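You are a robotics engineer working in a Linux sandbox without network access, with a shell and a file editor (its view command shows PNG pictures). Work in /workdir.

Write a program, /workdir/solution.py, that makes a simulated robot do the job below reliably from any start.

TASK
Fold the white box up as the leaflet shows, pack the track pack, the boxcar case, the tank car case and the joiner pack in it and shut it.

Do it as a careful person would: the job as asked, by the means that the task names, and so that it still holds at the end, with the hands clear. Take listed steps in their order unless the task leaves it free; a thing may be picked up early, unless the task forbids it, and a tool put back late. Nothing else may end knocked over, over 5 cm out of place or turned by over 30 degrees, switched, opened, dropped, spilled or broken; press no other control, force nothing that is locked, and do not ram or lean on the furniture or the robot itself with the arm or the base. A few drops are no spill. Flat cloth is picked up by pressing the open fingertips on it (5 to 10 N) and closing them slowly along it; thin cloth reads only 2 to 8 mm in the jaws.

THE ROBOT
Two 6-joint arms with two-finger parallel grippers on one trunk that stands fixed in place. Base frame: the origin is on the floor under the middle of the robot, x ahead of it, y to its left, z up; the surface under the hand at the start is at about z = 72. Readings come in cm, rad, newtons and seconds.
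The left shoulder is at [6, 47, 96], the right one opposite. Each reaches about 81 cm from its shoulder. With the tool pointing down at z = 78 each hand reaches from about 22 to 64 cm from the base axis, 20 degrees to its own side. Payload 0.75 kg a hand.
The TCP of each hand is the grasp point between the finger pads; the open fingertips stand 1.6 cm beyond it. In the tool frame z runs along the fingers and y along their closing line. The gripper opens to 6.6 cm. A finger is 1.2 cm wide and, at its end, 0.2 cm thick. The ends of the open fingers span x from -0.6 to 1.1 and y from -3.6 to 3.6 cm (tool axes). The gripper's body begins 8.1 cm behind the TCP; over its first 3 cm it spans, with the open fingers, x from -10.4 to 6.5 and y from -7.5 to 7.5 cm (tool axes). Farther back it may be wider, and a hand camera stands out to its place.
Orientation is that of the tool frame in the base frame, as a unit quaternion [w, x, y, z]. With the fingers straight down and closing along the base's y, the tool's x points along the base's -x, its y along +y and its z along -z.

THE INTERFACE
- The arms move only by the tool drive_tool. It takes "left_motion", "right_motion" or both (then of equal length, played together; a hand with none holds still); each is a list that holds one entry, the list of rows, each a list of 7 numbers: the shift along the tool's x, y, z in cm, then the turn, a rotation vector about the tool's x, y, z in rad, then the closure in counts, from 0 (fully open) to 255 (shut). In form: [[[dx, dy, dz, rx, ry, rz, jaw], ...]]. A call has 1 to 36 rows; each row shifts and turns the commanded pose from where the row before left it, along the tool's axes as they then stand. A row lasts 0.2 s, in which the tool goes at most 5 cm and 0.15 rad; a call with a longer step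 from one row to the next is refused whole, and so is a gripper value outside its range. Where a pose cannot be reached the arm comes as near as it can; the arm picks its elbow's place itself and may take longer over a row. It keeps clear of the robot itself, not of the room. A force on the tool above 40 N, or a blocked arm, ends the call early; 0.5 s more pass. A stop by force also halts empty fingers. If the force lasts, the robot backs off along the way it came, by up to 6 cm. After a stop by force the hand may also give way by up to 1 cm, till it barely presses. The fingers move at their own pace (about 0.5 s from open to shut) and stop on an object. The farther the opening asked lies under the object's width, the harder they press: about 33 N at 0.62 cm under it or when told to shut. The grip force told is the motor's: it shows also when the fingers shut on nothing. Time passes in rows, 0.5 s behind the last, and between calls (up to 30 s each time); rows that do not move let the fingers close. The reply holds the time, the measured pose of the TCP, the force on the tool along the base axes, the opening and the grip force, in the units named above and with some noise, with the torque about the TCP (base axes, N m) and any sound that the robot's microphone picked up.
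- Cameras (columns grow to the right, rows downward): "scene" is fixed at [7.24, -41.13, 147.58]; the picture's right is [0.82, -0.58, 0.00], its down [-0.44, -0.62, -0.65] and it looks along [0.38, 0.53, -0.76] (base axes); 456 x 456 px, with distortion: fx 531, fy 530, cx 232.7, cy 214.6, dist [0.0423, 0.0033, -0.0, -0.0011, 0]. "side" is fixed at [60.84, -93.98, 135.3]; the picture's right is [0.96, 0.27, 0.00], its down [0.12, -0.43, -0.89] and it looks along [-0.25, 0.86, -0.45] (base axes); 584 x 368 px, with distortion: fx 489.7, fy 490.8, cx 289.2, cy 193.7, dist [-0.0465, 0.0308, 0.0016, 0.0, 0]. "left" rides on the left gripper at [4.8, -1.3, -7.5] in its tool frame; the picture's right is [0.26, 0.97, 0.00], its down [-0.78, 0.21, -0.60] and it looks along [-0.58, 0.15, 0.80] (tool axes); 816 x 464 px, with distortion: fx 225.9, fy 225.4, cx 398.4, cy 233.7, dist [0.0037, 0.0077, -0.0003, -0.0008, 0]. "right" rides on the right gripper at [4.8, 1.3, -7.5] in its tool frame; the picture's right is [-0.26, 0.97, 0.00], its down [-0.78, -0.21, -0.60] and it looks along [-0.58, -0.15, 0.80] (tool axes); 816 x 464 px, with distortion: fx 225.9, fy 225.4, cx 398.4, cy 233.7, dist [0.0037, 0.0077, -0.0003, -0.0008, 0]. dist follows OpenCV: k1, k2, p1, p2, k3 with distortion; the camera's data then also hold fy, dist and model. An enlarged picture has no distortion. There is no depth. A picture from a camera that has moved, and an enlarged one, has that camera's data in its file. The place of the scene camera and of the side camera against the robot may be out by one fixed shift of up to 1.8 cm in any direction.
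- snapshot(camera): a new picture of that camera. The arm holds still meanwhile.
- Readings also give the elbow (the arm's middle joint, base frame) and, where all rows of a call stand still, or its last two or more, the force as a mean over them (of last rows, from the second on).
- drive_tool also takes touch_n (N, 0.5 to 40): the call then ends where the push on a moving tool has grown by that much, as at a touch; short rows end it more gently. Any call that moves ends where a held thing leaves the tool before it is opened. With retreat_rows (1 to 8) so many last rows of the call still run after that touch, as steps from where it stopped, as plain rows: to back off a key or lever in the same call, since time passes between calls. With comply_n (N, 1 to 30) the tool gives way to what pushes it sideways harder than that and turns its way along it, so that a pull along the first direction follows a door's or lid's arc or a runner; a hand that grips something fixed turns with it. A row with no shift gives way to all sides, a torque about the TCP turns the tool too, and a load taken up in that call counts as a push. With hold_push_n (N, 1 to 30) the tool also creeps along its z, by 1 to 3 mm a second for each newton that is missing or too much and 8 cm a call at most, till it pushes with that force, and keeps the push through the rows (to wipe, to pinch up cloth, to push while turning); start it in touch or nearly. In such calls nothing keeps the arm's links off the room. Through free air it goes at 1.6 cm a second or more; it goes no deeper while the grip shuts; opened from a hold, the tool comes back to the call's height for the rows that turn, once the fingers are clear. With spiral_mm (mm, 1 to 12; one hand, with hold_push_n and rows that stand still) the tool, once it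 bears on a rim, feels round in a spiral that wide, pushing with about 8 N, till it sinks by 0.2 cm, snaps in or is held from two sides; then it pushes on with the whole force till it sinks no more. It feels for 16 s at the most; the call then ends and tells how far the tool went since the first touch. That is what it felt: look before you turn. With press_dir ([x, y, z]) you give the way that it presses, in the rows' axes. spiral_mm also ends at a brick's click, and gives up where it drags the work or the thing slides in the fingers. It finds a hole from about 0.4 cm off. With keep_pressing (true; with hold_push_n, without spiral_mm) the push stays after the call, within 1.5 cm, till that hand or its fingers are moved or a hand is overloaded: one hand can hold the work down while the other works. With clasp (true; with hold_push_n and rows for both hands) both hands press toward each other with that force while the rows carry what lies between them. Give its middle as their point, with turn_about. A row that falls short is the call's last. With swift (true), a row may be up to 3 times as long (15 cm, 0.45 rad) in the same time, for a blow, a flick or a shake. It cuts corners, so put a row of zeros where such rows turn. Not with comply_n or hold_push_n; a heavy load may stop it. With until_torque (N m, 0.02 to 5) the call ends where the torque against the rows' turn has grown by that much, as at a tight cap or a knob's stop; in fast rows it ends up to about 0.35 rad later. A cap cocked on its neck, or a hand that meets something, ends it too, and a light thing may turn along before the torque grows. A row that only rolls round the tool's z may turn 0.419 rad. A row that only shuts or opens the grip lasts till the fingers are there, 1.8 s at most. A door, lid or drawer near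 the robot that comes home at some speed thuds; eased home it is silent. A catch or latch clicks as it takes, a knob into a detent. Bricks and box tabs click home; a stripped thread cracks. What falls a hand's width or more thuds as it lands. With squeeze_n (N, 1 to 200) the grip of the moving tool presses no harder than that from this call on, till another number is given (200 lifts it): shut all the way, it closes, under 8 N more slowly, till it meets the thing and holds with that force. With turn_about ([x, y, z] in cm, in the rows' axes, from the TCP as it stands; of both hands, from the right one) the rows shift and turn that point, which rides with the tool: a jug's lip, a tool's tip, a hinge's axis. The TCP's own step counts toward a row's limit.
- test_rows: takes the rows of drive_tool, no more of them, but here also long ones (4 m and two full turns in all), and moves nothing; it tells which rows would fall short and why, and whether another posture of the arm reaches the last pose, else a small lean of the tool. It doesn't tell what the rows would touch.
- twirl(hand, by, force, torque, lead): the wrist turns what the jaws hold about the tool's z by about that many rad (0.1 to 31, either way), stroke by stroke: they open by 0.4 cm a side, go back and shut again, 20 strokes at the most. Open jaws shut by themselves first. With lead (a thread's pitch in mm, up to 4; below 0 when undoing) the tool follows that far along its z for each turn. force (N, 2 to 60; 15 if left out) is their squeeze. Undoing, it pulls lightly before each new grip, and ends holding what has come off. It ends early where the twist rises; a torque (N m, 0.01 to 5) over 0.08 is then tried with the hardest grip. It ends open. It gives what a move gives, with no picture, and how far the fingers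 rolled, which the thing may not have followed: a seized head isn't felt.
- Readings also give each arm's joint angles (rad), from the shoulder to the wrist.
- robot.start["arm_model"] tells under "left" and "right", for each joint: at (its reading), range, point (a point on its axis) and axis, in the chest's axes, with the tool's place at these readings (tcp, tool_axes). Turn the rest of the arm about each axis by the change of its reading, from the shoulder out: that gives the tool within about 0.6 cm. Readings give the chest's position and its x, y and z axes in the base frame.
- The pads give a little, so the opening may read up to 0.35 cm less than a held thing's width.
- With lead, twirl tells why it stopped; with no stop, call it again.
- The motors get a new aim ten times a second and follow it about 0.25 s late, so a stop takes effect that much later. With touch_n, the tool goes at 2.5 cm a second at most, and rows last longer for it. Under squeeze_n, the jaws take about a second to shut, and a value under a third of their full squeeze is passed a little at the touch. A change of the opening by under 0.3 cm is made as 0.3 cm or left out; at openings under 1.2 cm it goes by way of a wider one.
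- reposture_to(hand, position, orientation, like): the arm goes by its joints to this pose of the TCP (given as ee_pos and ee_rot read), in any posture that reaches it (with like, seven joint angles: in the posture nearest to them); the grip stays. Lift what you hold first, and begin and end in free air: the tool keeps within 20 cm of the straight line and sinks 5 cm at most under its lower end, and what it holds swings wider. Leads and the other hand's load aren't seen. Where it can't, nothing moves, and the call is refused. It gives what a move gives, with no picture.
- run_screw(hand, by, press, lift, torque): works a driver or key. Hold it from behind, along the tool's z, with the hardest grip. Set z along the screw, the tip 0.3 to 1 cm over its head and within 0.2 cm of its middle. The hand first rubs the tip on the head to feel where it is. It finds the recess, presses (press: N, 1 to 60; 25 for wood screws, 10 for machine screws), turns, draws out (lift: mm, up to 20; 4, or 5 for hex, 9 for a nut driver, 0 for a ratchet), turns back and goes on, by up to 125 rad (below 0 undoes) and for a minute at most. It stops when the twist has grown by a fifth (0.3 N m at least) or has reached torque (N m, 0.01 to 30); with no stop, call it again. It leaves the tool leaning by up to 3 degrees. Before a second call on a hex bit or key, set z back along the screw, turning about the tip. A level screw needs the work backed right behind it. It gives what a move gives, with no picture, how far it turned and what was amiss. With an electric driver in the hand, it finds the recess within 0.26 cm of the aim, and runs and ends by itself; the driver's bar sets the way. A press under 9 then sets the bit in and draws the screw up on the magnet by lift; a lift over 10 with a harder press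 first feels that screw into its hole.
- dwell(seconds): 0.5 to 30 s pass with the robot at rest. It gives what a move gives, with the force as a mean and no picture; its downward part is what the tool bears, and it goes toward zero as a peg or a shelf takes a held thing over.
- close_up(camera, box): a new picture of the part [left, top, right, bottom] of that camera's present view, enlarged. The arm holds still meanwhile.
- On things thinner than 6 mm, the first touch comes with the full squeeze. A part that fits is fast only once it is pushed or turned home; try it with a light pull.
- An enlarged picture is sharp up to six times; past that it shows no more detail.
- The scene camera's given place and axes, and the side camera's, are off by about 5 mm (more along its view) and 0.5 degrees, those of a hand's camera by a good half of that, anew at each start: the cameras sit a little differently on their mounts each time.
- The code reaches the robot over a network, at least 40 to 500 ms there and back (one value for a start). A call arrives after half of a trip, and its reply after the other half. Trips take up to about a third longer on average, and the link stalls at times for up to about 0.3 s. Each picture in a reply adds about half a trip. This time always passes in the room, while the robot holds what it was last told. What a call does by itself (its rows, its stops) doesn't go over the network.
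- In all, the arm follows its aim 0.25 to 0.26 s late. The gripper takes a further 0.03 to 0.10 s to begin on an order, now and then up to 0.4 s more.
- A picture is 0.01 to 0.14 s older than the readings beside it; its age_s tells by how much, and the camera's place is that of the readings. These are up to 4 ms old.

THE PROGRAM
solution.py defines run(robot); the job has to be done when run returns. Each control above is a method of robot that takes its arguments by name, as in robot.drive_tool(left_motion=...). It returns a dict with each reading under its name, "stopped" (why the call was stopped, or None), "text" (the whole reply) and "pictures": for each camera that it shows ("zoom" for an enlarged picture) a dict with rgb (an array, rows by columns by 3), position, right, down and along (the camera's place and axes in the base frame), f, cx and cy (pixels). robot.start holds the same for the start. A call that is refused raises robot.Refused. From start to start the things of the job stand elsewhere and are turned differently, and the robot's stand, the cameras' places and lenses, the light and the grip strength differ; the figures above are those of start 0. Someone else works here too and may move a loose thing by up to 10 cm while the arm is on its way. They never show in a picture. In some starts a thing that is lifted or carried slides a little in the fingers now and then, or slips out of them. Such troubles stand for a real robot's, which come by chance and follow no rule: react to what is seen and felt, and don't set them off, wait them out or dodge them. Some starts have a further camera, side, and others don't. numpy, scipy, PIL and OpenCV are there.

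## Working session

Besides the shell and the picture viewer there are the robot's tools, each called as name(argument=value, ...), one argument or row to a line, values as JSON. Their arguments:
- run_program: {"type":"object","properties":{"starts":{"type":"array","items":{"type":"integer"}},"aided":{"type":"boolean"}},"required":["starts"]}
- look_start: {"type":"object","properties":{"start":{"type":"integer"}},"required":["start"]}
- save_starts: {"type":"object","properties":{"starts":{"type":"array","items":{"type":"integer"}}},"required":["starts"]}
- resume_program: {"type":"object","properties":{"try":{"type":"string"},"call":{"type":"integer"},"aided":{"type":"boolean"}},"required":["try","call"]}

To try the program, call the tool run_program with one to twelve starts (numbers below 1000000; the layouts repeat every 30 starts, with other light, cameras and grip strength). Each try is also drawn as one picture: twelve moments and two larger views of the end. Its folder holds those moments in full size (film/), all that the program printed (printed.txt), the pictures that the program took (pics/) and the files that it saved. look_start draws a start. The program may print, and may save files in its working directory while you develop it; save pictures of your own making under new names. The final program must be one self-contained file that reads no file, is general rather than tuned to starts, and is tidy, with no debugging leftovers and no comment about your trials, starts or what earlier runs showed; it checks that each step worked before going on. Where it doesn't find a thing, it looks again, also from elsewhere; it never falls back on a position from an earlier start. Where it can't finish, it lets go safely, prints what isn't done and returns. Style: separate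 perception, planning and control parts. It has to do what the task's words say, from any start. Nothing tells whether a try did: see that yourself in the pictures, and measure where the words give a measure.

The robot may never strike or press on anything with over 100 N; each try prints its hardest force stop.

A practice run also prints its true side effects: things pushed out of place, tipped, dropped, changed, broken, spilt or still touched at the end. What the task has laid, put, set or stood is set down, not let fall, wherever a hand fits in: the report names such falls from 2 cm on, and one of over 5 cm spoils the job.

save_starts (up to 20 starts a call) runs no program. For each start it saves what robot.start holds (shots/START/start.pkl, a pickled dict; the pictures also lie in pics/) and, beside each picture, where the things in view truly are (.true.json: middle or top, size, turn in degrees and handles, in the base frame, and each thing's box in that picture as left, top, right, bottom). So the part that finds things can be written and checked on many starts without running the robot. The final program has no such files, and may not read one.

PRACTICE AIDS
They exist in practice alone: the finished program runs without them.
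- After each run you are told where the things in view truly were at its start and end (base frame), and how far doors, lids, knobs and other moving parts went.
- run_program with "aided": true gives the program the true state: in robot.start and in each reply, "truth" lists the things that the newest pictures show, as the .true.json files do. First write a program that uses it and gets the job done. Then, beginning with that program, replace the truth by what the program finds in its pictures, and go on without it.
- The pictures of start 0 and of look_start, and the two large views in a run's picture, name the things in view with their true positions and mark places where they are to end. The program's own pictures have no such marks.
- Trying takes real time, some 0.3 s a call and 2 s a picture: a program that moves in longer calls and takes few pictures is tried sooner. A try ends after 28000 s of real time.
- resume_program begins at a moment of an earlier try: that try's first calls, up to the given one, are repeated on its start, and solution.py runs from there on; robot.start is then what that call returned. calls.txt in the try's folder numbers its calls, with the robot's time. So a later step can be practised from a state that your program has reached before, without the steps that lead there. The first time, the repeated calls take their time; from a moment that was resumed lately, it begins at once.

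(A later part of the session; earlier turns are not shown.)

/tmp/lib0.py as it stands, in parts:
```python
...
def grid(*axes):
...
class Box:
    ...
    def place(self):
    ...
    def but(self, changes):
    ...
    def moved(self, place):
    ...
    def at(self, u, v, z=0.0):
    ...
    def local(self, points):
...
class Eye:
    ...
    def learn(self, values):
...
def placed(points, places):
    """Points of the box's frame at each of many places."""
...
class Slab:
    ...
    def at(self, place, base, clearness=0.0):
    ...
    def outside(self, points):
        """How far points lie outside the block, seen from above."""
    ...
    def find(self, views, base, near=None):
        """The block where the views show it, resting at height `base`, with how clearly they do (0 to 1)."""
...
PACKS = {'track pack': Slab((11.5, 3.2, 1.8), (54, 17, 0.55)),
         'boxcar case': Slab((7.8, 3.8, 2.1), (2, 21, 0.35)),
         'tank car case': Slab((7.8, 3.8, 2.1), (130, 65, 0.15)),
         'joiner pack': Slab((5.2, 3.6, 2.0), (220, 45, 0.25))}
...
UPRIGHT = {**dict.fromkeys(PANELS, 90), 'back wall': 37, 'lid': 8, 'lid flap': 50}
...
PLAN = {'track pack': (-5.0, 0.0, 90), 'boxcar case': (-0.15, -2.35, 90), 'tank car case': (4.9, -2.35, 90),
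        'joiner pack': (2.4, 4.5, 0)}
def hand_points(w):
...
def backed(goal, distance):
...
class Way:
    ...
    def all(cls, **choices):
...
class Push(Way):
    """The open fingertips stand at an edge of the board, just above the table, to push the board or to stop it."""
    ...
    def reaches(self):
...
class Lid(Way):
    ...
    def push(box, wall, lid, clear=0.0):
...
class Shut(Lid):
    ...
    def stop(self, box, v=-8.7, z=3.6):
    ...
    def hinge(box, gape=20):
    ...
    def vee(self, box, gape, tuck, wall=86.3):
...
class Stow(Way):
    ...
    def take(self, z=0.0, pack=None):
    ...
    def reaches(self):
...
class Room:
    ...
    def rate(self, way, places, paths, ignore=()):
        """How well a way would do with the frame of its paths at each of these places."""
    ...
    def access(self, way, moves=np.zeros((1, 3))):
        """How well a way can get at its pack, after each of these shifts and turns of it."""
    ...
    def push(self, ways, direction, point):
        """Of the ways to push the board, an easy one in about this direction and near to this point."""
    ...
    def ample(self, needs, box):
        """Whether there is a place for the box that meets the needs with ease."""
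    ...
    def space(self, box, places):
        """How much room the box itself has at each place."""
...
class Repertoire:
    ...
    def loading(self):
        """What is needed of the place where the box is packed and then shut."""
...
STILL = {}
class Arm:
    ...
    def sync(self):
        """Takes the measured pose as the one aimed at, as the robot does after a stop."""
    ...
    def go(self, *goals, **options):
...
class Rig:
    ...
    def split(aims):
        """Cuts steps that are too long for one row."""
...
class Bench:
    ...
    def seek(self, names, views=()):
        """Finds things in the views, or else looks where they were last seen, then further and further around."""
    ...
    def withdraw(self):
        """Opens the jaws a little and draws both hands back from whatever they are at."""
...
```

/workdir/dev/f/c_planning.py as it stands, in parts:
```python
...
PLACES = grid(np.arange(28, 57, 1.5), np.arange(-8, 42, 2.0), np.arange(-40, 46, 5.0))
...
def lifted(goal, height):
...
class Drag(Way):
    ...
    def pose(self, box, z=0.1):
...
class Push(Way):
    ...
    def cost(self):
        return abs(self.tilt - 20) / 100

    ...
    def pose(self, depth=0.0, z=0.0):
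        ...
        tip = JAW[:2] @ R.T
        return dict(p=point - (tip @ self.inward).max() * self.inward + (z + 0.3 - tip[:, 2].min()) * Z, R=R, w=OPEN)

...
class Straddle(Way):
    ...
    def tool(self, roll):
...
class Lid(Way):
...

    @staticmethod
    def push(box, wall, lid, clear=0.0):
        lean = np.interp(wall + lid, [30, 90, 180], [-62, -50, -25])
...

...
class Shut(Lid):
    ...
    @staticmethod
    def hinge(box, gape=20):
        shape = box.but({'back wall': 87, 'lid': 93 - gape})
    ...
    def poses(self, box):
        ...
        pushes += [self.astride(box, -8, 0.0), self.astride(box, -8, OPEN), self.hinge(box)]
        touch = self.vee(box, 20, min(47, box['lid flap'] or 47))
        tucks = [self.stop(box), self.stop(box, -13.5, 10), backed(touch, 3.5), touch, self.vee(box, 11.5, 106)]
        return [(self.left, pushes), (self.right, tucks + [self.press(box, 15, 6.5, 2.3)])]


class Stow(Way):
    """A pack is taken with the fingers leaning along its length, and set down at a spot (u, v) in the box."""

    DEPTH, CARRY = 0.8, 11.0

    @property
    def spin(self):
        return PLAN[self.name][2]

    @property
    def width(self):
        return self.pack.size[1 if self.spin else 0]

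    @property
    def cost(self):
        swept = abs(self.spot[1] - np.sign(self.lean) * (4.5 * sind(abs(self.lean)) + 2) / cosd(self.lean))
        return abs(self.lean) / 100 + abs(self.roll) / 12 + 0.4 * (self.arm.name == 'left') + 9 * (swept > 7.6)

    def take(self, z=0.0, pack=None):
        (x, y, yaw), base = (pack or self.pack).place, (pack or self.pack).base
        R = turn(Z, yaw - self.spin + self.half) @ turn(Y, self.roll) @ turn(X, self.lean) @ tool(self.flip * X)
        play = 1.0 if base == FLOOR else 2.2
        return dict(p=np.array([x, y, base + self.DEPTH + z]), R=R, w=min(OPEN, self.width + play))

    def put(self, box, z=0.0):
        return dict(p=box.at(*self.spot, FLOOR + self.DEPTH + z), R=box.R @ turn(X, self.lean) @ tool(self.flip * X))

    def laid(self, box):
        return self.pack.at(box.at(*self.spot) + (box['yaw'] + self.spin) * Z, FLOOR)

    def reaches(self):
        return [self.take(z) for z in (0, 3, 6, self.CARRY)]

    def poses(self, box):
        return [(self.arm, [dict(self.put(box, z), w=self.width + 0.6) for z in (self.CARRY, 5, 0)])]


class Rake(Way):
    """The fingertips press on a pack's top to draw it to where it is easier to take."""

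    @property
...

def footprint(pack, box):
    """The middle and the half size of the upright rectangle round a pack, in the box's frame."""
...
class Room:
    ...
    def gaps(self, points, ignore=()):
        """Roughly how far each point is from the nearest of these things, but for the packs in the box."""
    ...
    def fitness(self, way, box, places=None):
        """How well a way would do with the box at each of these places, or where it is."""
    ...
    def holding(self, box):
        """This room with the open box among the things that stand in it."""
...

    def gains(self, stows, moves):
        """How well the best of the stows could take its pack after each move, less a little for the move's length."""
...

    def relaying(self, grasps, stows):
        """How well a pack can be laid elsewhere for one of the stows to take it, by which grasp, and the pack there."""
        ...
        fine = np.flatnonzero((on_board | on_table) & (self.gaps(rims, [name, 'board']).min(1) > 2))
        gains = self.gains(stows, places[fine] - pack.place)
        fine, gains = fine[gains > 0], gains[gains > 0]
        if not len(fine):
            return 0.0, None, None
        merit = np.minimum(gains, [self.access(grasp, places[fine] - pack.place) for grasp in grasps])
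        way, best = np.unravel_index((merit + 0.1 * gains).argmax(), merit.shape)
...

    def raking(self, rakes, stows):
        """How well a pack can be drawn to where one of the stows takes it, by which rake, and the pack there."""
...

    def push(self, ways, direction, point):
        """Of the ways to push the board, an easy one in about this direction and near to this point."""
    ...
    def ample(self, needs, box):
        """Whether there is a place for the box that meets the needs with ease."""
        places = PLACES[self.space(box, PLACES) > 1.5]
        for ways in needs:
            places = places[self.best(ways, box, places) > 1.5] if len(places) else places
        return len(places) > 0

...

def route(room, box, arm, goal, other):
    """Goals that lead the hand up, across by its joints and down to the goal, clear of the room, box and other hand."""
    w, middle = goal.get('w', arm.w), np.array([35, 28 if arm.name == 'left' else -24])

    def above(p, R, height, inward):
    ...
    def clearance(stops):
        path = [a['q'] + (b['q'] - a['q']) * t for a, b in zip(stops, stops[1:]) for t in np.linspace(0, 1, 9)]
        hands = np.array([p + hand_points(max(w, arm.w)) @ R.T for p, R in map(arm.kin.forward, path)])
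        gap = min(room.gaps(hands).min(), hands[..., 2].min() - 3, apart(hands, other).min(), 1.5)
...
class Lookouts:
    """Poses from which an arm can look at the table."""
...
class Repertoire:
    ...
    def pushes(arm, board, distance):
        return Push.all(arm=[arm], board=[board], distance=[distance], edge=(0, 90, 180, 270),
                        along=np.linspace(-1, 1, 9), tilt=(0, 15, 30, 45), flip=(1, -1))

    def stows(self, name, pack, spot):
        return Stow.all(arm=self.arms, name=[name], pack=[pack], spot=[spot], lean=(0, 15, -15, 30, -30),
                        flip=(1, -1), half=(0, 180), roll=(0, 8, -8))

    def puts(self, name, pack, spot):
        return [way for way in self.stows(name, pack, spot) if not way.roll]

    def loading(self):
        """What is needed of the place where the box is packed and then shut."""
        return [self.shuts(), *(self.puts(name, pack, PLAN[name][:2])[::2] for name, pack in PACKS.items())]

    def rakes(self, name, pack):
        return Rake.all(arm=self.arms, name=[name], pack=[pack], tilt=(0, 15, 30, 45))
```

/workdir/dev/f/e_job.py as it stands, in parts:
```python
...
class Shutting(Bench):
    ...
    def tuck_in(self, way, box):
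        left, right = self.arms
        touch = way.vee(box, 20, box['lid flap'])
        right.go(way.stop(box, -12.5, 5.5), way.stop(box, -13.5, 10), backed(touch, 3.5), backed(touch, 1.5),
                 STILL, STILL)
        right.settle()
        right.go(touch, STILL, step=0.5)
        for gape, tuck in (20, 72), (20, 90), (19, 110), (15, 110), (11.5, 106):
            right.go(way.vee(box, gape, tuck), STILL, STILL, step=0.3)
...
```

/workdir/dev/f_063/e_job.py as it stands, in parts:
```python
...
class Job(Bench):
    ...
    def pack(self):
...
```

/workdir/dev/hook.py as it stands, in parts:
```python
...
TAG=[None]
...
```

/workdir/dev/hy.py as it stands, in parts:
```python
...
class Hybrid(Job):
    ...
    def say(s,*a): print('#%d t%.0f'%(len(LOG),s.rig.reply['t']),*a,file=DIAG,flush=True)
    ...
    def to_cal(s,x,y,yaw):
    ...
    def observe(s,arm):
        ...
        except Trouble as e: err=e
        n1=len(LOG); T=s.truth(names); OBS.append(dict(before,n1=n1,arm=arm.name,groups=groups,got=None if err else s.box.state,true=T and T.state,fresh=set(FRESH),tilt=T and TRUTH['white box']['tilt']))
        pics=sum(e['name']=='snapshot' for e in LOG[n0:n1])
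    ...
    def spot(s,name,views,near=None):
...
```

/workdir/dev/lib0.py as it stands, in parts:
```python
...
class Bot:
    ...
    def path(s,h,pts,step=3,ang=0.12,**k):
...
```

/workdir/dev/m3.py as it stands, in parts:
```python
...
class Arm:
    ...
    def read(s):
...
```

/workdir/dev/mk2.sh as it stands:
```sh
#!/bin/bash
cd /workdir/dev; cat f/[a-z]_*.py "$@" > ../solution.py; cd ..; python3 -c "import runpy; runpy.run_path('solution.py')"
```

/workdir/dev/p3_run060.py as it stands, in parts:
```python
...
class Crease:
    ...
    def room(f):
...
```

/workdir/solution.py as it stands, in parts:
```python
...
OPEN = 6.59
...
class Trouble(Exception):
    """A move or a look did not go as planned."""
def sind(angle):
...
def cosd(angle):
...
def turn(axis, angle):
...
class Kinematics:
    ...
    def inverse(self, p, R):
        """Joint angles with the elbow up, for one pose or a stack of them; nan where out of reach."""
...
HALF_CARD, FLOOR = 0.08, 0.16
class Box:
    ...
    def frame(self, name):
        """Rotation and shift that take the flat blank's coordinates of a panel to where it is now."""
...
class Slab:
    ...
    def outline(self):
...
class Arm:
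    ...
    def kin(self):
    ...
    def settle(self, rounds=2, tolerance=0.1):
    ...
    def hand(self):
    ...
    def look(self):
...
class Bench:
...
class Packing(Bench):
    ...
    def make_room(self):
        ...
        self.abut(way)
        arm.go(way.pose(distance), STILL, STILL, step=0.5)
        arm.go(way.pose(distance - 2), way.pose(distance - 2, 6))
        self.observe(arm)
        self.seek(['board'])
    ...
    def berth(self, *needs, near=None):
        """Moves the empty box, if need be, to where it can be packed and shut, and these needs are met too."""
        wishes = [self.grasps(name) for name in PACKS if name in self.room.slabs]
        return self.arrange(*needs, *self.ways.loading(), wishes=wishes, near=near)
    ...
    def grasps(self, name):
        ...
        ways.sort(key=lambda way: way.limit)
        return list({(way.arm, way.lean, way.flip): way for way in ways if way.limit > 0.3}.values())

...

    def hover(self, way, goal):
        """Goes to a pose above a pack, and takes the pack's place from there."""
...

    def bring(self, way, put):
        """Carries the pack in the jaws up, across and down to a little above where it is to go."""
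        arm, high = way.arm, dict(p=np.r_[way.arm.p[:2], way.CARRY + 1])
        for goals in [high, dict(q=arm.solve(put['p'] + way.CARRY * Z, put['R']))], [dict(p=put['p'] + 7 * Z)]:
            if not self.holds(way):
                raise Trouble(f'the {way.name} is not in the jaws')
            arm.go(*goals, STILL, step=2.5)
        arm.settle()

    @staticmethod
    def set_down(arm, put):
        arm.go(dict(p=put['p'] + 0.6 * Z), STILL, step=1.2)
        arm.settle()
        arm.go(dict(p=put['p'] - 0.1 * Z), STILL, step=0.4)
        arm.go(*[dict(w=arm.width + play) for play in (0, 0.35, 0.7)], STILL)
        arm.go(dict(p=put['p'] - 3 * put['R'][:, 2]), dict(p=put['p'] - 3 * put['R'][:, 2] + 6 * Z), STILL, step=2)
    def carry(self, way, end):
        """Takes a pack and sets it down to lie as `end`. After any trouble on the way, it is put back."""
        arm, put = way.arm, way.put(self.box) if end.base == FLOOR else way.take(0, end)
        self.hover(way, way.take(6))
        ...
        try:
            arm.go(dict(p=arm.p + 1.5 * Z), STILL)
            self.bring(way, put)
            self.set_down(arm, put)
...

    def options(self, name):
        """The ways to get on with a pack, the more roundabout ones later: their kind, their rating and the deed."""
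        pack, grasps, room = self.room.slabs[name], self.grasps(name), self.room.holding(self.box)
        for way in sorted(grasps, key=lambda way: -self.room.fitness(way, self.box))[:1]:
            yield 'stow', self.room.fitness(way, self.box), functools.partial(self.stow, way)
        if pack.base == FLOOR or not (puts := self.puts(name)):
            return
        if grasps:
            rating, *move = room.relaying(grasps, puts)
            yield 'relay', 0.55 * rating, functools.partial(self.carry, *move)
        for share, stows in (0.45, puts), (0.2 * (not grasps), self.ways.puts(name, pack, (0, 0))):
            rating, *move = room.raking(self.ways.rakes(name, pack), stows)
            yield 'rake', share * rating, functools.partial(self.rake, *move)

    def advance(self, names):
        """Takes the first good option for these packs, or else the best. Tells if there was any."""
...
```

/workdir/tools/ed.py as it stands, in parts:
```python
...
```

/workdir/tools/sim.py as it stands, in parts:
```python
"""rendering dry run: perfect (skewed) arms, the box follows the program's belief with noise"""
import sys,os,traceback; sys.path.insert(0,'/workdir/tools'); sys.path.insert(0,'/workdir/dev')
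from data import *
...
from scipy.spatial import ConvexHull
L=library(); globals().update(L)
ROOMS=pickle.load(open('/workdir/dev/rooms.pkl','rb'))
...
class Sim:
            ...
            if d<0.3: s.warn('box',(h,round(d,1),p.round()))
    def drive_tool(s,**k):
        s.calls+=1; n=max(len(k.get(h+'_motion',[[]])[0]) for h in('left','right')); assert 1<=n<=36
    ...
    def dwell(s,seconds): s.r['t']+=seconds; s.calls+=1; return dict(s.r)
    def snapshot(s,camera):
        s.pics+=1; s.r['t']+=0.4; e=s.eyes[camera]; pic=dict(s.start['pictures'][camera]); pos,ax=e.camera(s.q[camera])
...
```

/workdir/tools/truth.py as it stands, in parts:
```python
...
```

```bash
cd /workdir; cat > /tmp/e1.py <<'EOF'
import sys; sys.path.insert(0,'/workdir/tools')
from ed import *
# shut
sub(C,'''    def hinge(box, gape=20):''','''    def hinge(box, gape=26):''')
sub(C,'''        touch = self.vee(box, 20, min(47, box['lid flap'] or 47))
        tucks = [self.stop(box), self.stop(box, -13.5, 10), backed(touch, 3.5), touch, self.vee(box, 11.5, 106)]
''','''        touch = self.vee(box, 23, min(47, box['lid flap'] or 47))
        tucks = [self.stop(box), self.stop(box, -14, 12.5), backed(touch, 4), touch, self.vee(box, 11.5, 106)]
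''')
sub(E,'''        touch = way.vee(box, 20, box['lid flap'])
        right.go(way.stop(box, -12.5, 5.5), way.stop(box, -13.5, 10), backed(touch, 3.5), backed(touch, 1.5),
                 STILL, STILL)
''','''        touch = way.vee(box, 23, box['lid flap'])
        right.go(way.stop(box, -13, 5.5), way.stop(box, -14, 12.5), backed(touch, 4), backed(touch, 2), STILL, STILL)
''')
sub(E,"(20, 72), (20, 90), (19, 110), (15, 110), (11.5, 106)","(23, 72), (23, 90), (22, 110), (16, 110), (11.5, 106)")
EOF
python3 /tmp/e1.py; cat > tools/lay4.py <<'EOF'
"""which layouts need the board pushed; best shut rating; push options"""
import sys; sys.argv,args=sys.argv[:1],sys.argv[1:]
src=open('/workdir/tools/sim.py').read().split("if __name__==")[0]; exec(compile(src,'sim','exec'))
np.set_printoptions(precision=1,suppress=True,linewidth=200)
P=grid(np.arange(27,50,1.0),np.arange(0,30,0.5),np.arange(-30,36,5.0))
def best(j,room,box):
    sp=room.space(box,P); Q=P[sp>-0.5]; r=sp[sp>-0.5]+0.4
    for ways in j.ways.loading():
        r=np.minimum(r,room.best(ways,box,Q)); Q,r=Q[r>0],r[r>0]
        if not len(Q): return '  none'
    return '%.1f %s'%(r.max(),Q[r.argmax()])
for n in map(int,args):
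    m=Sim(n); j=Dry(m); room=m.room; box=m.box.but(UPRIGHT); board=room.slabs['board']
    amp=room.ample(j.ways.loading(),box); out=[n,'ample' if amp else 'TIGHT',best(j,room,box),'board',board.place]
    if not amp:
        for tilts in (0,15),(0,15,22),(0,15,30,45):
            ways=[w for w in Push.all(arm=[j.left],board=[board],distance=[3.7],edge=(0,90,180,270),along=np.linspace(-1,1,9),tilt=tilts,flip=(1,-1))]
            try: w=room.push(ways,-Y,board.place*[1,1,0]-2*X); out.append('|%d %d %.2f %.1f'%(w.tilt,w.edge,w.along,room.rate(w,np.zeros((1,3)),[(w.arm,w.reaches())],room.slabs)[0]))
            except Trouble: out.append('| no')
        r=copy.copy(room); r.slabs={k:v.at(v.place+3.3*w.inward,v.base) for k,v in room.slabs.items()}; out+=['after',best(j,r,box)]
    print(*out,flush=True)
EOF
dev/mk2.sh; export OMP_NUM_THREADS=1; (python3 tools/lay4.py $(seq 0 14) > /tmp/l1.txt &  python3 tools/lay4.py $(seq 15 29) > /tmp/l2.txt; wait); cat /tmp/l1.txt /tmp/l2.txt
```

```text
0 ample 2.1 [33.  6.  0.] board [ 43.8 -13.5  -6. ]
1 ample 2.2 [33.   0.5  5. ] board [ 35.5 -21.2  26. ]
2 TIGHT 1.3 [34. 13. 10.] board [ 43.3  -8.  -14. ] |15 270 -0.50 1.6 |22 270 -0.25 1.2 |30 270 -0.25 1.6 after 2.0 [33. 10.  0.]
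3 TIGHT 0.7 [ 33.  14. -10.] board [44.  -4.4 -9. ] |15 270 -0.25 2.0 |15 270 -0.25 2.0 |15 270 -0.25 2.0 after 1.5 [34.  12.5 10. ]
4 ample 2.1 [33.   5.5  5. ] board [ 43.  -11.8   5. ]
5 ample 1.9 [32. 10.  5.] board [ 41.3  -7.9 204. ]
6 ample 1.9 [32.   9.5  5. ] board [ 43.8  -8.7 220. ]
7 ample 2.2 [33.  3.  0.] board [ 43.3 -16.8 173. ]
8 ample 2.1 [33.   4.5  5. ] board [ 48.8 -17.7 160. ]
9 ample 2.1 [33.  8.  0.] board [ 42.5 -11.1  -4. ]
10 ample 2.3 [33.  0.  0.] board [ 48.8 -22.4  -4. ]
11 TIGHT 0.7 [33. 14. 10.] board [ 40.4  -2.9 205. ] |0 90 -0.25 1.7 |0 90 -0.25 1.7 |0 90 -0.25 1.7 after 1.5 [34.  12.5 10. ]
12 ample 1.9 [37.  10.5 10. ] board [ 49.3 -13.7  88. ]
13 TIGHT 1.4 [36. 12. 10.] board [ 51.7  -9.3 158. ] |15 90 -1.00 0.2 |22 90 -1.00 0.7 |30 90 -1.00 0.9 after 2.0 [38. 10. 10.]
14 TIGHT 0.2 [31.  16.5  0. ] board [ 44.9  -3.3 163. ] |15 90 -0.25 1.6 |15 90 -0.25 1.6 |15 90 -0.25 1.6 after 0.8 [ 34.   13.5 -10. ]
15 ample 2.2 [33.   0.5  0. ] board [ 39.  -18.2  -3. ]
16 TIGHT 1.3 [39.  10.5 10. ] board [52.  -6.2  2. ] |15 270 -0.75 1.0 |22 270 -0.50 1.0 |45 270 -0.25 1.1 after 2.0 [40.   8.5 10. ]
17 TIGHT 0.8 [37. 12. 15.] board [53.2 -8.3 97. ] |15 180 -1.00 1.0 |22 180 -0.50 1.3 |30 180 -0.50 1.8 after 1.8 [38. 10. 15.]
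18 TIGHT 1.3 [34. 13. 10.] board [37.3 -7.8 31. ] |15 270 -0.25 2.5 |15 270 -0.25 2.5 |15 270 -0.25 2.5 after 1.9 [32.   9.5  5. ]
19 ample 2.1 [33.  8.  0.] board [ 43.1 -10.7 211. ]
20 TIGHT 1.5 [32. 11. -5.] board [ 53.1  -7.5 160. ] |15 90 -1.00 0.6 |22 90 -1.00 1.0 |30 90 -1.00 1.1 after 1.8 [37. 11. 10.]
21 ample 2.1 [33.  8.  5.] board [ 48.8  -7.4 206. ]
22 TIGHT 0.8 [42.  12.5 15. ] board [ 51.8  -8.4 -16. ] |15 270 -1.00 0.9 |22 270 -1.00 1.2 |30 270 -1.00 1.5 after 1.1 [41.  9.  5.]
23 ample 2.1 [36.   3.5  0. ] board [ 50.9 -15.1  -3. ]
24 ample 2.3 [33.  0.  0.] board [ 54.4 -25.5 187. ]
25 ample 2.1 [33.  6.  0.] board [ 43.2 -12.9 176. ]
26 ample 2.3 [33.  0.  0.] board [ 54.6 -23.1 195. ]
27 ample 2.1 [33.   7.5  0. ] board [ 41.7 -11.8  -5. ]
28 ample 2.2 [34.  0.  0.] board [ 47.1 -19.9  10. ]
29 TIGHT 0.1 [36.  16.5 15. ] board [ 42.1  -6.6 137. ] |0 90 -0.75 1.6 |0 90 -0.75 1.6 |0 90 -0.75 1.6 after 0.5 [33. 15. -5.]
```

```bash
cd /workdir; cat > tools/lay5.py <<'EOF'
"""access to each pack: lean<=30 / lean 45 / roll 15 / both joiner directions"""
import sys; sys.argv,args=sys.argv[:1],sys.argv[1:]
src=open('/workdir/tools/sim.py').read().split("if __name__==")[0]; exec(compile(src,'sim','exec'))
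np.set_printoptions(precision=0,suppress=True,linewidth=200)
class S(Stow):
    spin=90
    cost=0
def raw(room,j,name,leans,rolls,spins):
    ways=S.all(arm=j.arms,name=[name],pack=[room.slabs[name]],spot=[(0,0)],lean=leans,flip=(1,-1),half=(0,180),roll=rolls,spin=spins)
    ways=[w for w in ways if (hand_points(3)[12:]@w.take()['R'].T)[:,2].min()>1]
    r=[room.access(w)[0] for w in ways]; w=ways[np.argmax(r)]; return max(r),w
for n in map(int,args):
    m=Sim(n); j=Dry(m); room=m.room; out=[]
    for name in PACKS:
        sp=[PLAN[name][2]]; a,w=raw(room,j,name,(0,15,30),(0,8,-8),sp)
        if a<1.0:
            sp=sorted({90,*sp}); b,wb=raw(room,j,name,(0,15,30,45),(0,8,-8),sp); c,wc=raw(room,j,name,(0,15,30,45),(0,8,-8,15,-15),sp)
            out.append('%s %s %.1f | %.1f %s%d,%d,%d | %.1f %s%d,%d;'%(name[:5],room.slabs[name].place,a,b,wb.arm.name[0],wb.lean,wb.roll,wb.spin,c,wc.arm.name[0],wc.lean,wc.roll))
    print(n,*out,flush=True)
EOF
export OMP_NUM_THREADS=1; (python3 tools/lay5.py $(seq 0 14) > /tmp/l1.txt &  python3 tools/lay5.py $(seq 15 29) > /tmp/l2.txt; wait); cat /tmp/l1.txt /tmp/l2.txt; grep -h "RAKE\|RELAY" runs/06[46]*/diag.txt
```

```text
0
1
2
3
4
5
6
7
8
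9
10
11
12
13
14
15
16 joine [ 62.  -6. -96.] -1.2 | 0.1 r45,8,0 | 0.6 r45,15;
17
18
19 boxca [ 52.  -6. 122.] 0.7 | 1.0 l45,-8,90 | 1.8 r0,-15;
20 boxca [ 63. -11.  73.] 0.7 | 1.2 r45,-8,90 | 1.2 r45,-15;
21 boxca [ 58.  -3. 119.] -10.0 | 0.3 l45,8,90 | 0.3 l45,8;
22 joine [  62.  -12. -114.] 0.4 | 1.5 r30,-8,90 | 1.5 r30,-8;
23
24 boxca [ 65. -24. 100.] 0.1 | 0.1 r15,-8,90 | 1.3 r0,15;
25
26 boxca [ 65. -20. 108.] -10.0 | -10.0 l0,0,90 | 0.4 r15,-15;
27
28
29
#934 t2835 RAKE boxcar case
#859 t2550 RELAY joiner pack right 30 0 2.2 [  32.5  -12.  -162.5] 0.6
#824 t2393 RELAY joiner pack right 30 0 1.4 [37.  -3.  -6.9] 0.0
#1118 t3242 RELAY tank car case right 15 0 2.3 [ 46.    -4.5  108.95] 0.6
#1175 t3390 RAKE joiner pack right [63.28 -7.25 83.17] [ 58.78 -11.75  83.17]
#1187 t3422 RELAY joiner pack right 30 0 1.6 [47.5 -3.  12. ] 0.6
#1471 t4308 RELAY joiner pack right 30 0 1.6 [40.   -7.5  23.25] 0.0
#888 t2677 RELAY tank car case right 30 0 2.2 [ 43.    -6.   114.88] 0.6
#945 t2850 RAKE joiner pack right [ 62.28 -11.31  67.9 ] [47.28 -3.81 67.9 ]
#957 t2886 RAKE joiner pack right [ 60.84 -10.59  67.26] [45.84 -4.59 67.26]
#969 t2918 RELAY joiner pack right 30 8 0.6 [ 43.    -6.   202.22] 0.6
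#994 t3012 RELAY joiner pack right 30 8 1.3 [41.5  -7.5  29.64] 0.6
```

```bash
cd /workdir; cat > /tmp/e1.py <<'EOF'
import sys,re; sys.path.insert(0,'/workdir/tools')
from ed import *
def cut(f,a,b,new=''):
    s=open(f).read(); i=s.index(a); j=s.index(b,i); open(f,'w').write(s[:i]+new+s[j:])
cut(C,'class Stow(Way):','def footprint(','''class Stow(Way):
    """A pack is taken from above, to be set down at a spot (u, v) in the box, turned by `spin`.

    The fingers lean along the pack by `lean`. For more reach, they are tilted across it by `roll`.
    """

    DEPTH, CARRY = 0.8, 11.0

    @property
    def width(self):
        return self.pack.size[1 if self.spin else 0]

    @property
    def cost(self):
        scrapes = self.lean * self.flip < -30 or self.width * sind(abs(self.roll)) > 1.5
        return abs(self.lean) / 100 + abs(self.roll) / 12 + 0.4 * (self.arm.name == 'left') + 9 * scrapes

    def fits(self):
        """Whether the pack comes to lie as planned, and the fingers clear the front and the back of the box."""
        swept = abs(self.spot[1] - np.sign(self.lean) * (4.5 * sind(abs(self.lean)) + 2) / cosd(self.lean))
        return self.spin == PLAN[self.name][2] and abs(self.lean) <= 30 and swept <= 7.6

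    def level(self):
        return Stow(**{**vars(self), 'roll': 0})

    def take(self, z=0.0, pack=None):
        (x, y, yaw), base = (pack or self.pack).place, (pack or self.pack).base
        R = turn(Z, yaw - self.spin + self.half) @ turn(Y, self.roll) @ turn(X, self.lean) @ tool(self.flip * X)
        play = 1.0 if base == FLOOR else 2.2
        return dict(p=np.array([x, y, base + self.DEPTH + z]), R=R, w=min(OPEN, self.width + play))

    def put(self, box):
        return dict(p=box.at(*self.spot, FLOOR + self.DEPTH), R=box.R @ turn(X, self.lean) @ tool(self.flip * X))

    def laid(self, box):
        return self.pack.at(box.at(*self.spot) + (box['yaw'] + self.spin) * Z, FLOOR)

    def load(self):
        """Points around the held pack, in the tool's frame."""
        goal = self.level().take()
        return (self.pack.outline()[::4] * [1, 1, 0] + (self.pack.base - 1.5) * Z - goal['p']) @ goal['R']

    def winding(self, box):
        """How far the wrist has to roll between taking the pack and setting it down."""
        take, put = (self.arm.kin.inverse(goal['p'], goal['R']) for goal in (self.take(), self.put(box)))
        return np.nan_to_num(abs(take[5] - put[5]))

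    def reaches(self):
        return [self.take(z) for z in (0, 3, 6, self.CARRY)]

    def poses(self, box):
        return [(self.arm, [dict(lifted(self.put(box), z), w=self.width + 0.6) for z in (self.CARRY, 5, 0)])]


''')
cut(C,'    def raking(','    def push(self, ways')
cut(C,'    def gains(','    def relaying(')
sub(C,'''        gains = self.gains(stows, places[fine] - pack.place)
''','''        moves = places[fine] - pack.place
        gains = np.max([self.access(stow, moves) for stow in stows], 0).clip(max=1.5)
        gains -= np.linalg.norm(moves[:, :2], axis=1) / 40
''')
sub(C,"[self.access(grasp, places[fine] - pack.place) for grasp in grasps]","[self.access(grasp.level(), places[fine] - pack.place) for grasp in grasps]")
cut(C,'    def stows(self','    def loading(','''    def stows(self, name, pack, spot):
        return Stow.all(arm=self.arms, name=[name], pack=[pack], spot=[spot], spin={PLAN[name][2], 90}, flip=(1, -1),
                        half=(0, 180), lean=(0, 15, -15, 30, -30, 45, -45, 52, -52), roll=(0, 8, -8, 15, -15, 22, -22))

    def puts(self, name, pack, spot):
        return [way for way in self.stows(name, pack, spot) if not way.roll and way.fits()]

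''')
s=open(C).read(); i=s.index('\n    def rakes(self'); open(C,'w').write(s[:i]+'\n\n')
sub(C,"for name, pack in PACKS.items())]","for name, pack in PACKS.items())]")
sub(C,"along=np.linspace(-1, 1, 9), tilt=(0, 15, 30, 45)","along=np.linspace(-1, 1, 9), tilt=(0, 10, 20)")
sub(C,"return abs(self.tilt - 20) / 100","return abs(self.tilt - 10) / 100")
sub(C,"(z + 0.3 - tip[:, 2].min())","(z + 0.2 - tip[:, 2].min())")
sub(C,'''        places = PLACES[self.space(box, PLACES) > 1.5]
        for ways in needs:
            places = places[self.best(ways, box, places) > 1.5] if len(places) else places
''','''        places = PLACES[self.space(box, PLACES) > 0.8]
        for ways in needs:
            places = places[self.best(ways, box, places) > 1.1] if len(places) else places
''')
sub(C,'''def route(room, box, arm, goal, other):
    """Goals that lead the hand up, across by its joints and down to the goal, clear of the room, box and other hand."""
    w, middle = goal.get('w', arm.w), np.array([35, 28 if arm.name == 'left' else -24])
''','''def route(room, box, arm, goal, other, load=()):
    """Goals that lead a hand up, across by its joints and down to the goal, clear of the room, box and other hand."""
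    w, middle = goal.get('w', arm.w), np.array([35, 28 if arm.name == 'left' else -24])
    shape = np.array([*hand_points(max(w, arm.w)), *load])
''')
sub(C,"p + hand_points(max(w, arm.w)) @ R.T for p, R in map","p + shape @ R.T for p, R in map")
# job
sub(E,'''        arm.go(way.pose(distance), STILL, STILL, step=0.5)
        arm.go(way.pose(distance - 2), way.pose(distance - 2, 6))
''','''        arm.go(dict(F=-4 * Z), way.pose(distance), STILL, STILL, step=0.5)
        arm.go(dict(way.pose(distance - 2), F=0 * Z), way.pose(distance - 2, 6))
''')
sub(E,"wishes = [self.grasps(name) for name in PACKS if name in self.room.slabs]","wishes = [list(filter(Stow.fits, self.grasps(name))) for name in PACKS if name in self.room.slabs]")
sub(E,"(way.arm, way.lean, way.flip): way for way in ways if way.limit > 0.3}","(way.arm, way.spin, way.lean, way.flip): way for way in ways if way.limit > 0.05}")
cut(E,'    def hover(self','    @staticmethod\n    def holds','''    def sight(self, way):
        """Takes a pack's place from the hand that is about to take it."""
        before = way.pack.place
        if not self.spot(way.name, [way.arm.look()], before):
            raise Trouble(f'the {way.name} is no longer where it was')
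        way.pack = self.room.slabs[way.name]
        if np.abs((way.pack.place - before) * [1, 1, 0.15]).max() > 1.5:
            raise Trouble(f'the {way.name} has moved')

    def pick_up(self, way):
        arm = way.arm
        self.park(self.other(arm))
        self.travel(arm, way.take(6))
        self.sight(way)
        arm.go(way.take(2.7), STILL, step=1.2)
        arm.settle()
        self.sight(way)
        arm.go(way.take(2.4), way.take(0.3), STILL, step=1.2)
        arm.settle()
        arm.go(way.take(), dict(w=0), STILL, STILL, squeeze_n=22)

''')
cut(E,'    def bring(self','    @staticmethod\n    def set_down','''    def bring(self, way, put):
        """Carries the pack in the jaws up, across and down to a little above where it is to go."""
        arm, goal = way.arm, dict(lifted(put, way.CARRY), w=0)

        def go(*goals):
            if not self.holds(way):
                raise Trouble(f'the {way.name} is not in the jaws')
            arm.go(*goals, STILL, step=2.5)

        go(dict(p=np.r_[arm.p[:2], way.CARRY + 1]))
        go(*route(self.room, self.box, arm, goal, self.other(arm).hand(), way.load()))
        go(dict(p=put['p'] + 7 * Z))
        arm.settle()

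''')
cut(E,"        arm, put = way.arm, way.put(self.box) if end.base","        try:\n            arm.go(dict(p=arm.p + 1.5","""        arm, put = way.arm, way.put(self.box) if end.base == FLOOR else way.level().take(0, end)
        self.pick_up(way)
""")
cut(E,'    def options(self','    def advance(','''    def options(self, name):
        """The ways to get on with a pack, straight into the box or first to a better place: kind, rating and deed."""
        grasps = self.grasps(name)
        ratings = {way: self.room.fitness(way, self.box) * (1 - way.winding(self.box) / 15)
                   for way in grasps if way.fits()}
        if ratings:
            way = max(ratings, key=ratings.get)
            yield 'stow', ratings[way], functools.partial(self.stow, way)
        if grasps and self.room.slabs[name].base != FLOOR and (puts := self.puts(name)):
            rating, *move = self.room.holding(self.box).relaying(grasps, puts)
            yield 'relay', 0.55 * rating, functools.partial(self.carry, *move)

''')
EOF
python3 /tmp/e1.py; dev/mk2.sh; sed -i '/def rake(s,way,end)/d' tools/sim.py dev/hy.py; python3 - <<'EOF'
import runpy,numpy as np
L=runpy.run_path('/workdir/solution.py'); globals().update(L)
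for lean in 45,-45:
  for flip in 1,-1:
    R=turn(X,lean)@tool(flip*X); print(lean,flip,(hand_points(3)[12:]@R.T)[:,2].min())
EOF
grep -n "def relaying" -A24 dev/f/c_planning.py; tail -22 dev/f/c_planning.py
```

```text
45 1 -0.494974746830583
45 -1 2.262741699796952
-45 1 2.262741699796952
-45 -1 -0.494974746830583
459:    def relaying(self, grasps, stows):
460-        """How well a pack can be laid elsewhere for one of the stows to take it, by which grasp, and the pack there."""
461-        name, pack = grasps[0].name, grasps[0].pack
462-        places = grid(np.arange(22, 64, 1.5), np.arange(-24, 26, 1.5), [0])
463-        places = around(pack.place[2] * Z, (0, 0, 180), (1, 1, 22.5))[:, None] + places
464-        places = places.reshape(-1, 3)
465-        rims = placed(pack.rim()[::3], places) * [1, 1, 0]
466-        beside = self.slabs['board'].outside(rims)
467-        on_board = beside.max(1) < -0.8
468-        on_table = (beside.min(1) > 1.5) & (rims[..., 0].min(1) > self.edge + 2)
469-        fine = np.flatnonzero((on_board | on_table) & (self.gaps(rims, [name, 'board']).min(1) > 2))
470-        moves = places[fine] - pack.place
471-        gains = np.max([self.access(stow, moves) for stow in stows], 0).clip(max=1.5)
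472-        gains -= np.linalg.norm(moves[:, :2], axis=1) / 40
473-        fine, gains = fine[gains > 0], gains[gains > 0]
474-        if not len(fine):
475-            return 0.0, None, None
476-        merit = np.minimum(gains, [self.access(grasp.level(), places[fine] - pack.place) for grasp in grasps])
477-        way, best = np.unravel_index((merit + 0.1 * gains).argmax(), merit.shape)
478-        return merit[way, best], grasps[way], pack.at(places[fine[best]], BOARD.top * on_board[fine[best]])
479-
480-    def push(self, ways, direction, point):
481-        """Of the ways to push the board, an easy one in about this direction and near to this point."""
482-        ways = [way for way in ways if way.inward @ unit(direction) > 0.5]
483-        merits = [min(1, self.rate(way, np.zeros((1, 3)), [(way.arm, way.reaches())], self.slabs)[0])
        return Scoop.all(left=[self.left], right=[self.right], tilt=(25, 35))

    def shuts(self):
        return Shut.all(left=[self.left], right=[self.right], tilt=(0, 12, 24))

    @staticmethod
    def pushes(arm, board, distance):
        return Push.all(arm=[arm], board=[board], distance=[distance], edge=(0, 90, 180, 270),
                        along=np.linspace(-1, 1, 9), tilt=(0, 10, 20), flip=(1, -1))

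    def stows(self, name, pack, spot):
        return Stow.all(arm=self.arms, name=[name], pack=[pack], spot=[spot], spin={PLAN[name][2], 90}, flip=(1, -1),
                        half=(0, 180), lean=(0, 15, -15, 30, -30, 45, -45, 52, -52), roll=(0, 8, -8, 15, -15, 22, -22))

    def puts(self, name, pack, spot):
        return [way for way in self.stows(name, pack, spot) if not way.roll and way.fits()]

    def loading(self):
        """What is needed of the place where the box is packed and then shut."""
        return [self.shuts(), *(self.puts(name, pack, PLAN[name][:2])[::2] for name, pack in PACKS.items())]
```

```bash
cd /workdir; sed -i 's/scrapes = self.lean \* self.flip < -30/scrapes = self.lean * self.flip > 30/' dev/f/c_planning.py; cat > dev/s71.py <<'EOF'


_agenda=Hybrid.agenda
VAR=[0]; SAY=[None]
def tp(s,name):
    t=TRUTH[name]; c=s.to_cal(*t['centre'][:2],t['yaw']); return np.r_[s.box.local(c*[1,1,0])[:2],(c[2]-s.box['yaw'])%180]
def set_down(s,arm,put):
    v=VAR[0]; TAG[0]='inhand'; view=arm.look(); TAG[0]='trial'
    name=s.current.name; p=arm.pose()[0]; seen=PACKS[name].find([view],p[2]-0.8,p*[1,1,0]); t=TRUTH.get(name)
    if t: s.say('inhand',name[:5],'%.2f'%seen.clearness,'seen',((seen.place*[1,1,0]-p)@s.box.R)[:2],'true',((s.to_cal(*t['centre'][:2],t['yaw'])*[1,1,0]-p)@s.box.R)[:2],'yaw %.0f %.0f'%(seen.place[2]%180,t['yaw']%180),'tilt',t['tilt'],t['foot_top_z'],'%.1f'%p[2])
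    arm.go(dict(p=put['p'] + 0.6 * Z), STILL, step=1.2); arm.settle(); arm.go(dict(p=put['p'] - 0.1 * Z), STILL, step=0.4)
    def note(lab):
        if v: s.say('   V%d'%v,lab,'w %.2f f %.1f'%(arm.width,s.rig.reply[arm.name+'_finger_force']),'A',tp(s,'boxcar case'),'B',tp(s,'tank car case'))
    w=arm.width; note('down')
    if v in(0,1): arm.go(*[dict(w=w+play) for play in (0,0.35,0.7)],STILL)
    if v==2: arm.go(*[dict(w=w+play) for play in (0,0.35,0.7)],STILL,squeeze_n=200)
    if v==3:
        arm.go(dict(w=w-0.05),STILL,STILL); note('relax'); arm.go(dict(w=w+0.35),STILL,STILL); note('a'); arm.go(dict(w=w+0.7),STILL)
    if v==4:
        arm.go(STILL,STILL,STILL,STILL,squeeze_n=3); note('relax'); arm.go(*[dict(w=w+play) for play in (0,0.35,0.7)],STILL,STILL,STILL)
    if v==5: arm.go(dict(w=w+0.4),STILL,STILL)
    if v==6:
        arm.go(dict(w=w-0.3),STILL,STILL,squeeze_n=200); note('relax'); arm.go(dict(w=w+0.05),STILL,STILL); note('a'); arm.go(dict(w=w+0.4),STILL,STILL); note('b'); arm.go(dict(w=w+0.75),STILL)
    note('open')
    arm.go(dict(p=put['p'] - 3 * put['R'][:, 2]), dict(p=put['p'] - 3 * put['R'][:, 2] + 6 * Z), STILL, step=2); note('away')
Hybrid.set_down=set_down
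_carry=Hybrid.carry
def carry(s,way,end): s.current=way; _carry(s,way,end)
Hybrid.carry=carry
def hard(s):
    s.seek(PACKS)
    for name in PACKS:
        gs=s.grasps(name); best=max([g.limit for g in gs],default=0)
        if best<0.75:
            s.say('hard',name,best,s.room.slabs[name].place)
            if not gs: continue
            rating,*move=s.room.relaying(gs,s.ways.puts(name,s.room.slabs[name],PLAN[name][:2])[:8])
            if rating>0: s.carry(*move); s.seek([name])
def trials(s):
    room=s.room; s.doubts=(); s.views=[]
    if not hasattr(s,'virtual'):
        P=grid(np.arange(28,50,1.5),np.arange(-35,20,1.5),[0.,45,90,-45]); rims=placed(grid(np.arange(-9,9.1,3),[-5,0,5],[0]),P)
        P=P[(room.gaps(rims).min(1)>2)&(room.slabs['board'].outside(rims).min(1)>1.5)&(rims[...,0].min(1)>room.edge+2)]
        way=[w for w in s.ways.puts('boxcar case',room.slabs['boxcar case'],(0,0)) if w.arm is s.right and not w.half]
        s.virtual=s.box.moved(P[room.best(way,s.box,P).argmax()]); s.todo=[0]+list(np.roll([1,2,3,4,5,6],int(s.box['x']*10))); s.say('virtual',s.virtual.place)
    s.box=s.virtual
    while s.todo:
        v=VAR[0]=s.todo[0]; name='tank car case' if v else 'boxcar case'; s.views=[]; s.seek([name]); s.views=[1]
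        if v: a=tp(s,'boxcar case'); s.spots[name]=np.array([a[0]+(4.75 if a[0]<0 else -4.75),a[1]])
        else: s.spots[name]=np.array([0.,0])
        s.room.finger_room=lambda *a:1
        gs=[g for g in s.grasps(name) if g.spin==90 and abs(g.lean)<=30]; way=max(gs,key=lambda g:room.fitness(g,s.box)-g.winding(s.box)/10)
        s.carry(way,way.laid(s.box)); s.todo.pop(0)
def short_agenda(s):
    a=_agenda(s); return {**{k:a[k] for k in list(a)[:2]},'hard':lambda: hard(s),'trials':lambda: trials(s)}
Hybrid.agenda=short_agenda
_afresh=Hybrid.look_afresh
def look_afresh(s):
    if s.attempt>2: raise SystemError
    s.withdraw() if hasattr(s,'virtual') else _afresh(s)
Hybrid.look_afresh=look_afresh
EOF
dev/mk2.sh hook.py hy.py s71.py; cat > /tmp/t71.py <<'EOF'
import sys; sys.argv,args=sys.argv[:1],sys.argv[1:]
src=open('/workdir/tools/sim.py').read().split("if __name__==")[0]
src=src.replace("L=library()","L=library(['/workdir/dev/hook.py','/workdir/dev/hy.py','/workdir/dev/s71.py'])")
exec(compile(src,'sim','exec'))
import os; os.chdir('/tmp')
m=Sim(int(args[0]))
def truth():
    out=[dict(name=k,centre=[*v.place[:2],0],yaw=v.place[2],tilt=0,foot_top_z=0) for k,v in m.room.slabs.items()]
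    return out+[dict(name='white box',centre=[m.box['x'],m.box['y'],0],yaw=m.box['yaw'],tilt=0)]
for f in 'drive_tool','snapshot':
    def w(f=getattr(m,f)):
        return lambda **k: dict(f(**k),truth=truth())
    setattr(m,f,w())
Hybrid.truth=lambda s,names=():None
j=Hybrid(m); m.job=j; L['DIAG']=sys.stdout
j.scene=None
for a in j.arms: a.eye.learn(m.eyes[a.name].values); a.eye.grey=np.full(3,150.); a.sync(); j.samples[a]=a.look()
j.room=copy.deepcopy(m.room); j.lookouts={a:Lookouts(a,j.room) for a in j.arms}; j.views=[1]; j.box=m.box; j.gauge=(m.box.place,m.box.place)
hard(j); trials(j)
EOF
OMP_NUM_THREADS=1 timeout 500 python3 /tmp/t71.py 26 2>&1 | tail -70
```

```text
#10 t20 spot track  2 1.00 0.6  [ 51.2 -24.  -72.7] err [-0.  -0.   0.3] z 0 tilt 0
#10 t20 spot boxca  2 1.00 0.6  [ 64.8 -20.4 -72. ] err [ 0. -0.  0.] z 0 tilt 0
#10 t20 spot tank   2 1.00 0.6  [ 58.  -22.2 -79.1] err [ 0.  -0.  -0.1] z 0 tilt 0
#10 t20 spot joine  2 1.00 0.6  [ 44.4 -25.8 -81. ] err [-0. -0. -0.] z 0 tilt 0
#10 t20 hard boxcar case 0.1982910926063601 [ 64.84 -20.42 -72.  ]
#10 t20 RELAY boxcar case right 0 -22 0.2 [  44.5   -3.  -252. ] 0.0
#12 t24 spot boxca  1 1.00 0.6  [ 64.8 -20.4 -72.1] err [ 0.  -0.  -0.1] z 0 tilt 0
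#14 t26 spot boxca  1 1.00 0.6  [ 64.8 -20.4 -72.1] err [ 0.  -0.  -0.1] z 0 tilt 0
#21 t40 inhand boxca 0.64 seen [0.37 0.08] true [ 0.3  -0.02] yaw 108 108 tilt 0 0 7.8
#29 t56 spot boxca  2 1.00 0  [ 44.8  -2.9 -71.3] err [0.  0.  0.5] z 0 tilt 0
#29 t56 virtual [34. -8. 90.]
Traceback (most recent call last):
  File "/tmp/t71.py", line 19, in <module>
    hard(j); trials(j)
             ~~~~~~^^^
  File "/tmp/lib3.py", line 2621, in trials
    gs=[g for g in s.grasps(name) if g.spin==90 and abs(g.lean)<=30]; way=max(gs,key=lambda g:room.fitness(g,s.box)-g.winding(s.box)/10)
                                                                          ~~~^^^^^^^^^^^^^^^^^^^^^^^^^^^^^^^^^^^^^^^^^^^^^^^^^^^^^^^^^^^
ValueError: max() iterable argument is empty
```

```bash
cd /workdir; sed -i 's/^def hard(s):/Room.holding=lambda s,box:s\ndef hard(s):/' dev/s71.py; OMP_NUM_THREADS=1 timeout 500 python3 /tmp/t71.py 26 2>&1 | grep -v "   V" | tail -50
```

```text
#10 t20 spot track  2 1.00 0.6  [ 51.2 -24.  -72.7] err [-0.  -0.   0.3] z 0 tilt 0
#10 t20 spot boxca  2 1.00 0.6  [ 64.8 -20.4 -72. ] err [ 0. -0.  0.] z 0 tilt 0
#10 t20 spot tank   2 1.00 0.6  [ 58.  -22.2 -79.1] err [ 0.  -0.  -0.1] z 0 tilt 0
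#10 t20 spot joine  2 1.00 0.6  [ 44.4 -25.8 -81. ] err [-0. -0. -0.] z 0 tilt 0
#10 t20 hard boxcar case 0.1982910926063601 [ 64.84 -20.42 -72.  ]
#10 t20 RELAY boxcar case right 0 -22 0.2 [  44.5   -3.  -252. ] 0.0
#12 t24 spot boxca  1 1.00 0.6  [ 64.8 -20.4 -72.1] err [ 0.  -0.  -0.1] z 0 tilt 0
#14 t26 spot boxca  1 1.00 0.6  [ 64.8 -20.4 -72.1] err [ 0.  -0.  -0.1] z 0 tilt 0
#21 t40 inhand boxca 0.64 seen [0.37 0.08] true [ 0.3  -0.02] yaw 108 108 tilt 0 0 7.8
#29 t56 spot boxca  2 1.00 0  [ 44.8  -2.9 -71.3] err [0.  0.  0.5] z 0 tilt 0
#29 t56 virtual [34. -8. 90.]
#33 t63 carry boxcar case right 15 -8 1.6 1.6 [0. 0.]
#36 t75 spot boxca  1 1.00 0  [ 44.8  -3.  -72. ] err [-0.  -0.  -0.1] z 0 tilt 0
#38 t77 spot boxca  1 1.00 0  [ 44.8  -2.9 -71.8] err [-0. -0.  0.] z 0 tilt 0
#45 t88 inhand boxca 0.61 seen [-0.08 -0.02] true [-0.1   0.01] yaw 0 180 tilt 0 0 8.0
#53 t105 carry tank car case right 0 -8 1.7 1.7 [4.65 0.01]
#55 t110 spot tank   1 1.00 0.6  [ 58.  -22.2 -79. ] err [ 0. -0.  0.] z 0 tilt 0
#57 t112 spot tank   1 1.00 0.6  [ 58.  -22.2 -79. ] err [-0. -0. -0.] z 0 tilt 0
#64 t126 inhand tank  0.59 seen [-0.08 -0.03] true [-0.1   0.03] yaw 0 0 tilt 0 0 8.0
#72 t140 carry tank car case right 0 0 2.5 2.5 [4.65 0.01]
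#74 t143 spot tank   1 1.00 0.16  [4.5 0. ] err [-0.  0. -0.] z 0 tilt 0
#76 t145 spot tank   1 1.00 0.16  [4.6 0.1] err [-0.1  0.  -0.2] z 0 tilt 0
#83 t155 inhand tank  0.61 seen [0.08 0.01] true [-0.01 -0.05] yaw 1 0 tilt 0 0 8.0
#91 t169 carry tank car case right 0 0 2.5 2.5 [4.65 0.01]
#93 t172 spot tank   1 1.00 0.16  [ 4.6 -0. ] err [-0.   0.   0.2] z 0 tilt 0
#95 t174 spot tank   1 1.00 0.16  [4.6 0. ] err [-0.1 -0.   0. ] z 0 tilt 0
#102 t184 inhand tank  0.61 seen [ 0.1  -0.01] true [ 0.   -0.06] yaw 1 180 tilt 0 0 8.0
#112 t200 carry tank car case right 0 0 2.5 2.5 [4.65 0.01]
#114 t204 spot tank   1 1.00 0.16  [ 4.6 -0. ] err [-0.   0.   0.1] z 0 tilt 0
#116 t206 spot tank   1 1.00 0.16  [4.7 0. ] err [-0.1  0.   0.1] z 0 tilt 0
#123 t215 inhand tank  0.61 seen [ 0.07 -0.02] true [-0.01 -0.07] yaw 0 180 tilt 0 0 8.0
#132 t231 carry tank car case right 0 0 2.5 2.5 [4.65 0.01]
#134 t235 spot tank   1 1.00 0.16  [ 4.7 -0. ] err [-0.  0.  0.] z 0 tilt 0
#136 t237 spot tank   1 1.00 0.16  [ 4.7 -0. ] err [-0.   0.  -0.2] z 0 tilt 0
#143 t246 inhand tank  0.61 seen [0.09 0.06] true [-0.02 -0.04] yaw 1 0 tilt 0 0 8.0
#151 t260 carry tank car case right 0 0 2.5 2.5 [4.65 0.01]
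#154 t271 spot tank   1 1.00 0.16  [ 4.6 -0. ] err [0. 0. 0.] z 0 tilt 0
#156 t273 spot tank   1 1.00 0.16  [ 4.6 -0.1] err [ 0.1  0.  -0.1] z 0 tilt 0
#163 t282 inhand tank  0.61 seen [-0.09  0.03] true [-0.02  0.08] yaw 1 0 tilt 0 0 8.0
```

```bash
cd /workdir; dev/mk2.sh hook.py hy.py s71.py; (OMP_NUM_THREADS=1 nohup nice -n 19 python3 tools/simpack.py 16 21 24 26 19 20 22 12 17 > /tmp/sp1.txt 2>&1 &); (nohup sh -c 'while true; do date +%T; free -m | sed -n 2p; sleep 15; done' > /tmp/free.txt 2>&1 &) ; echo ok
```

```text
ok
```

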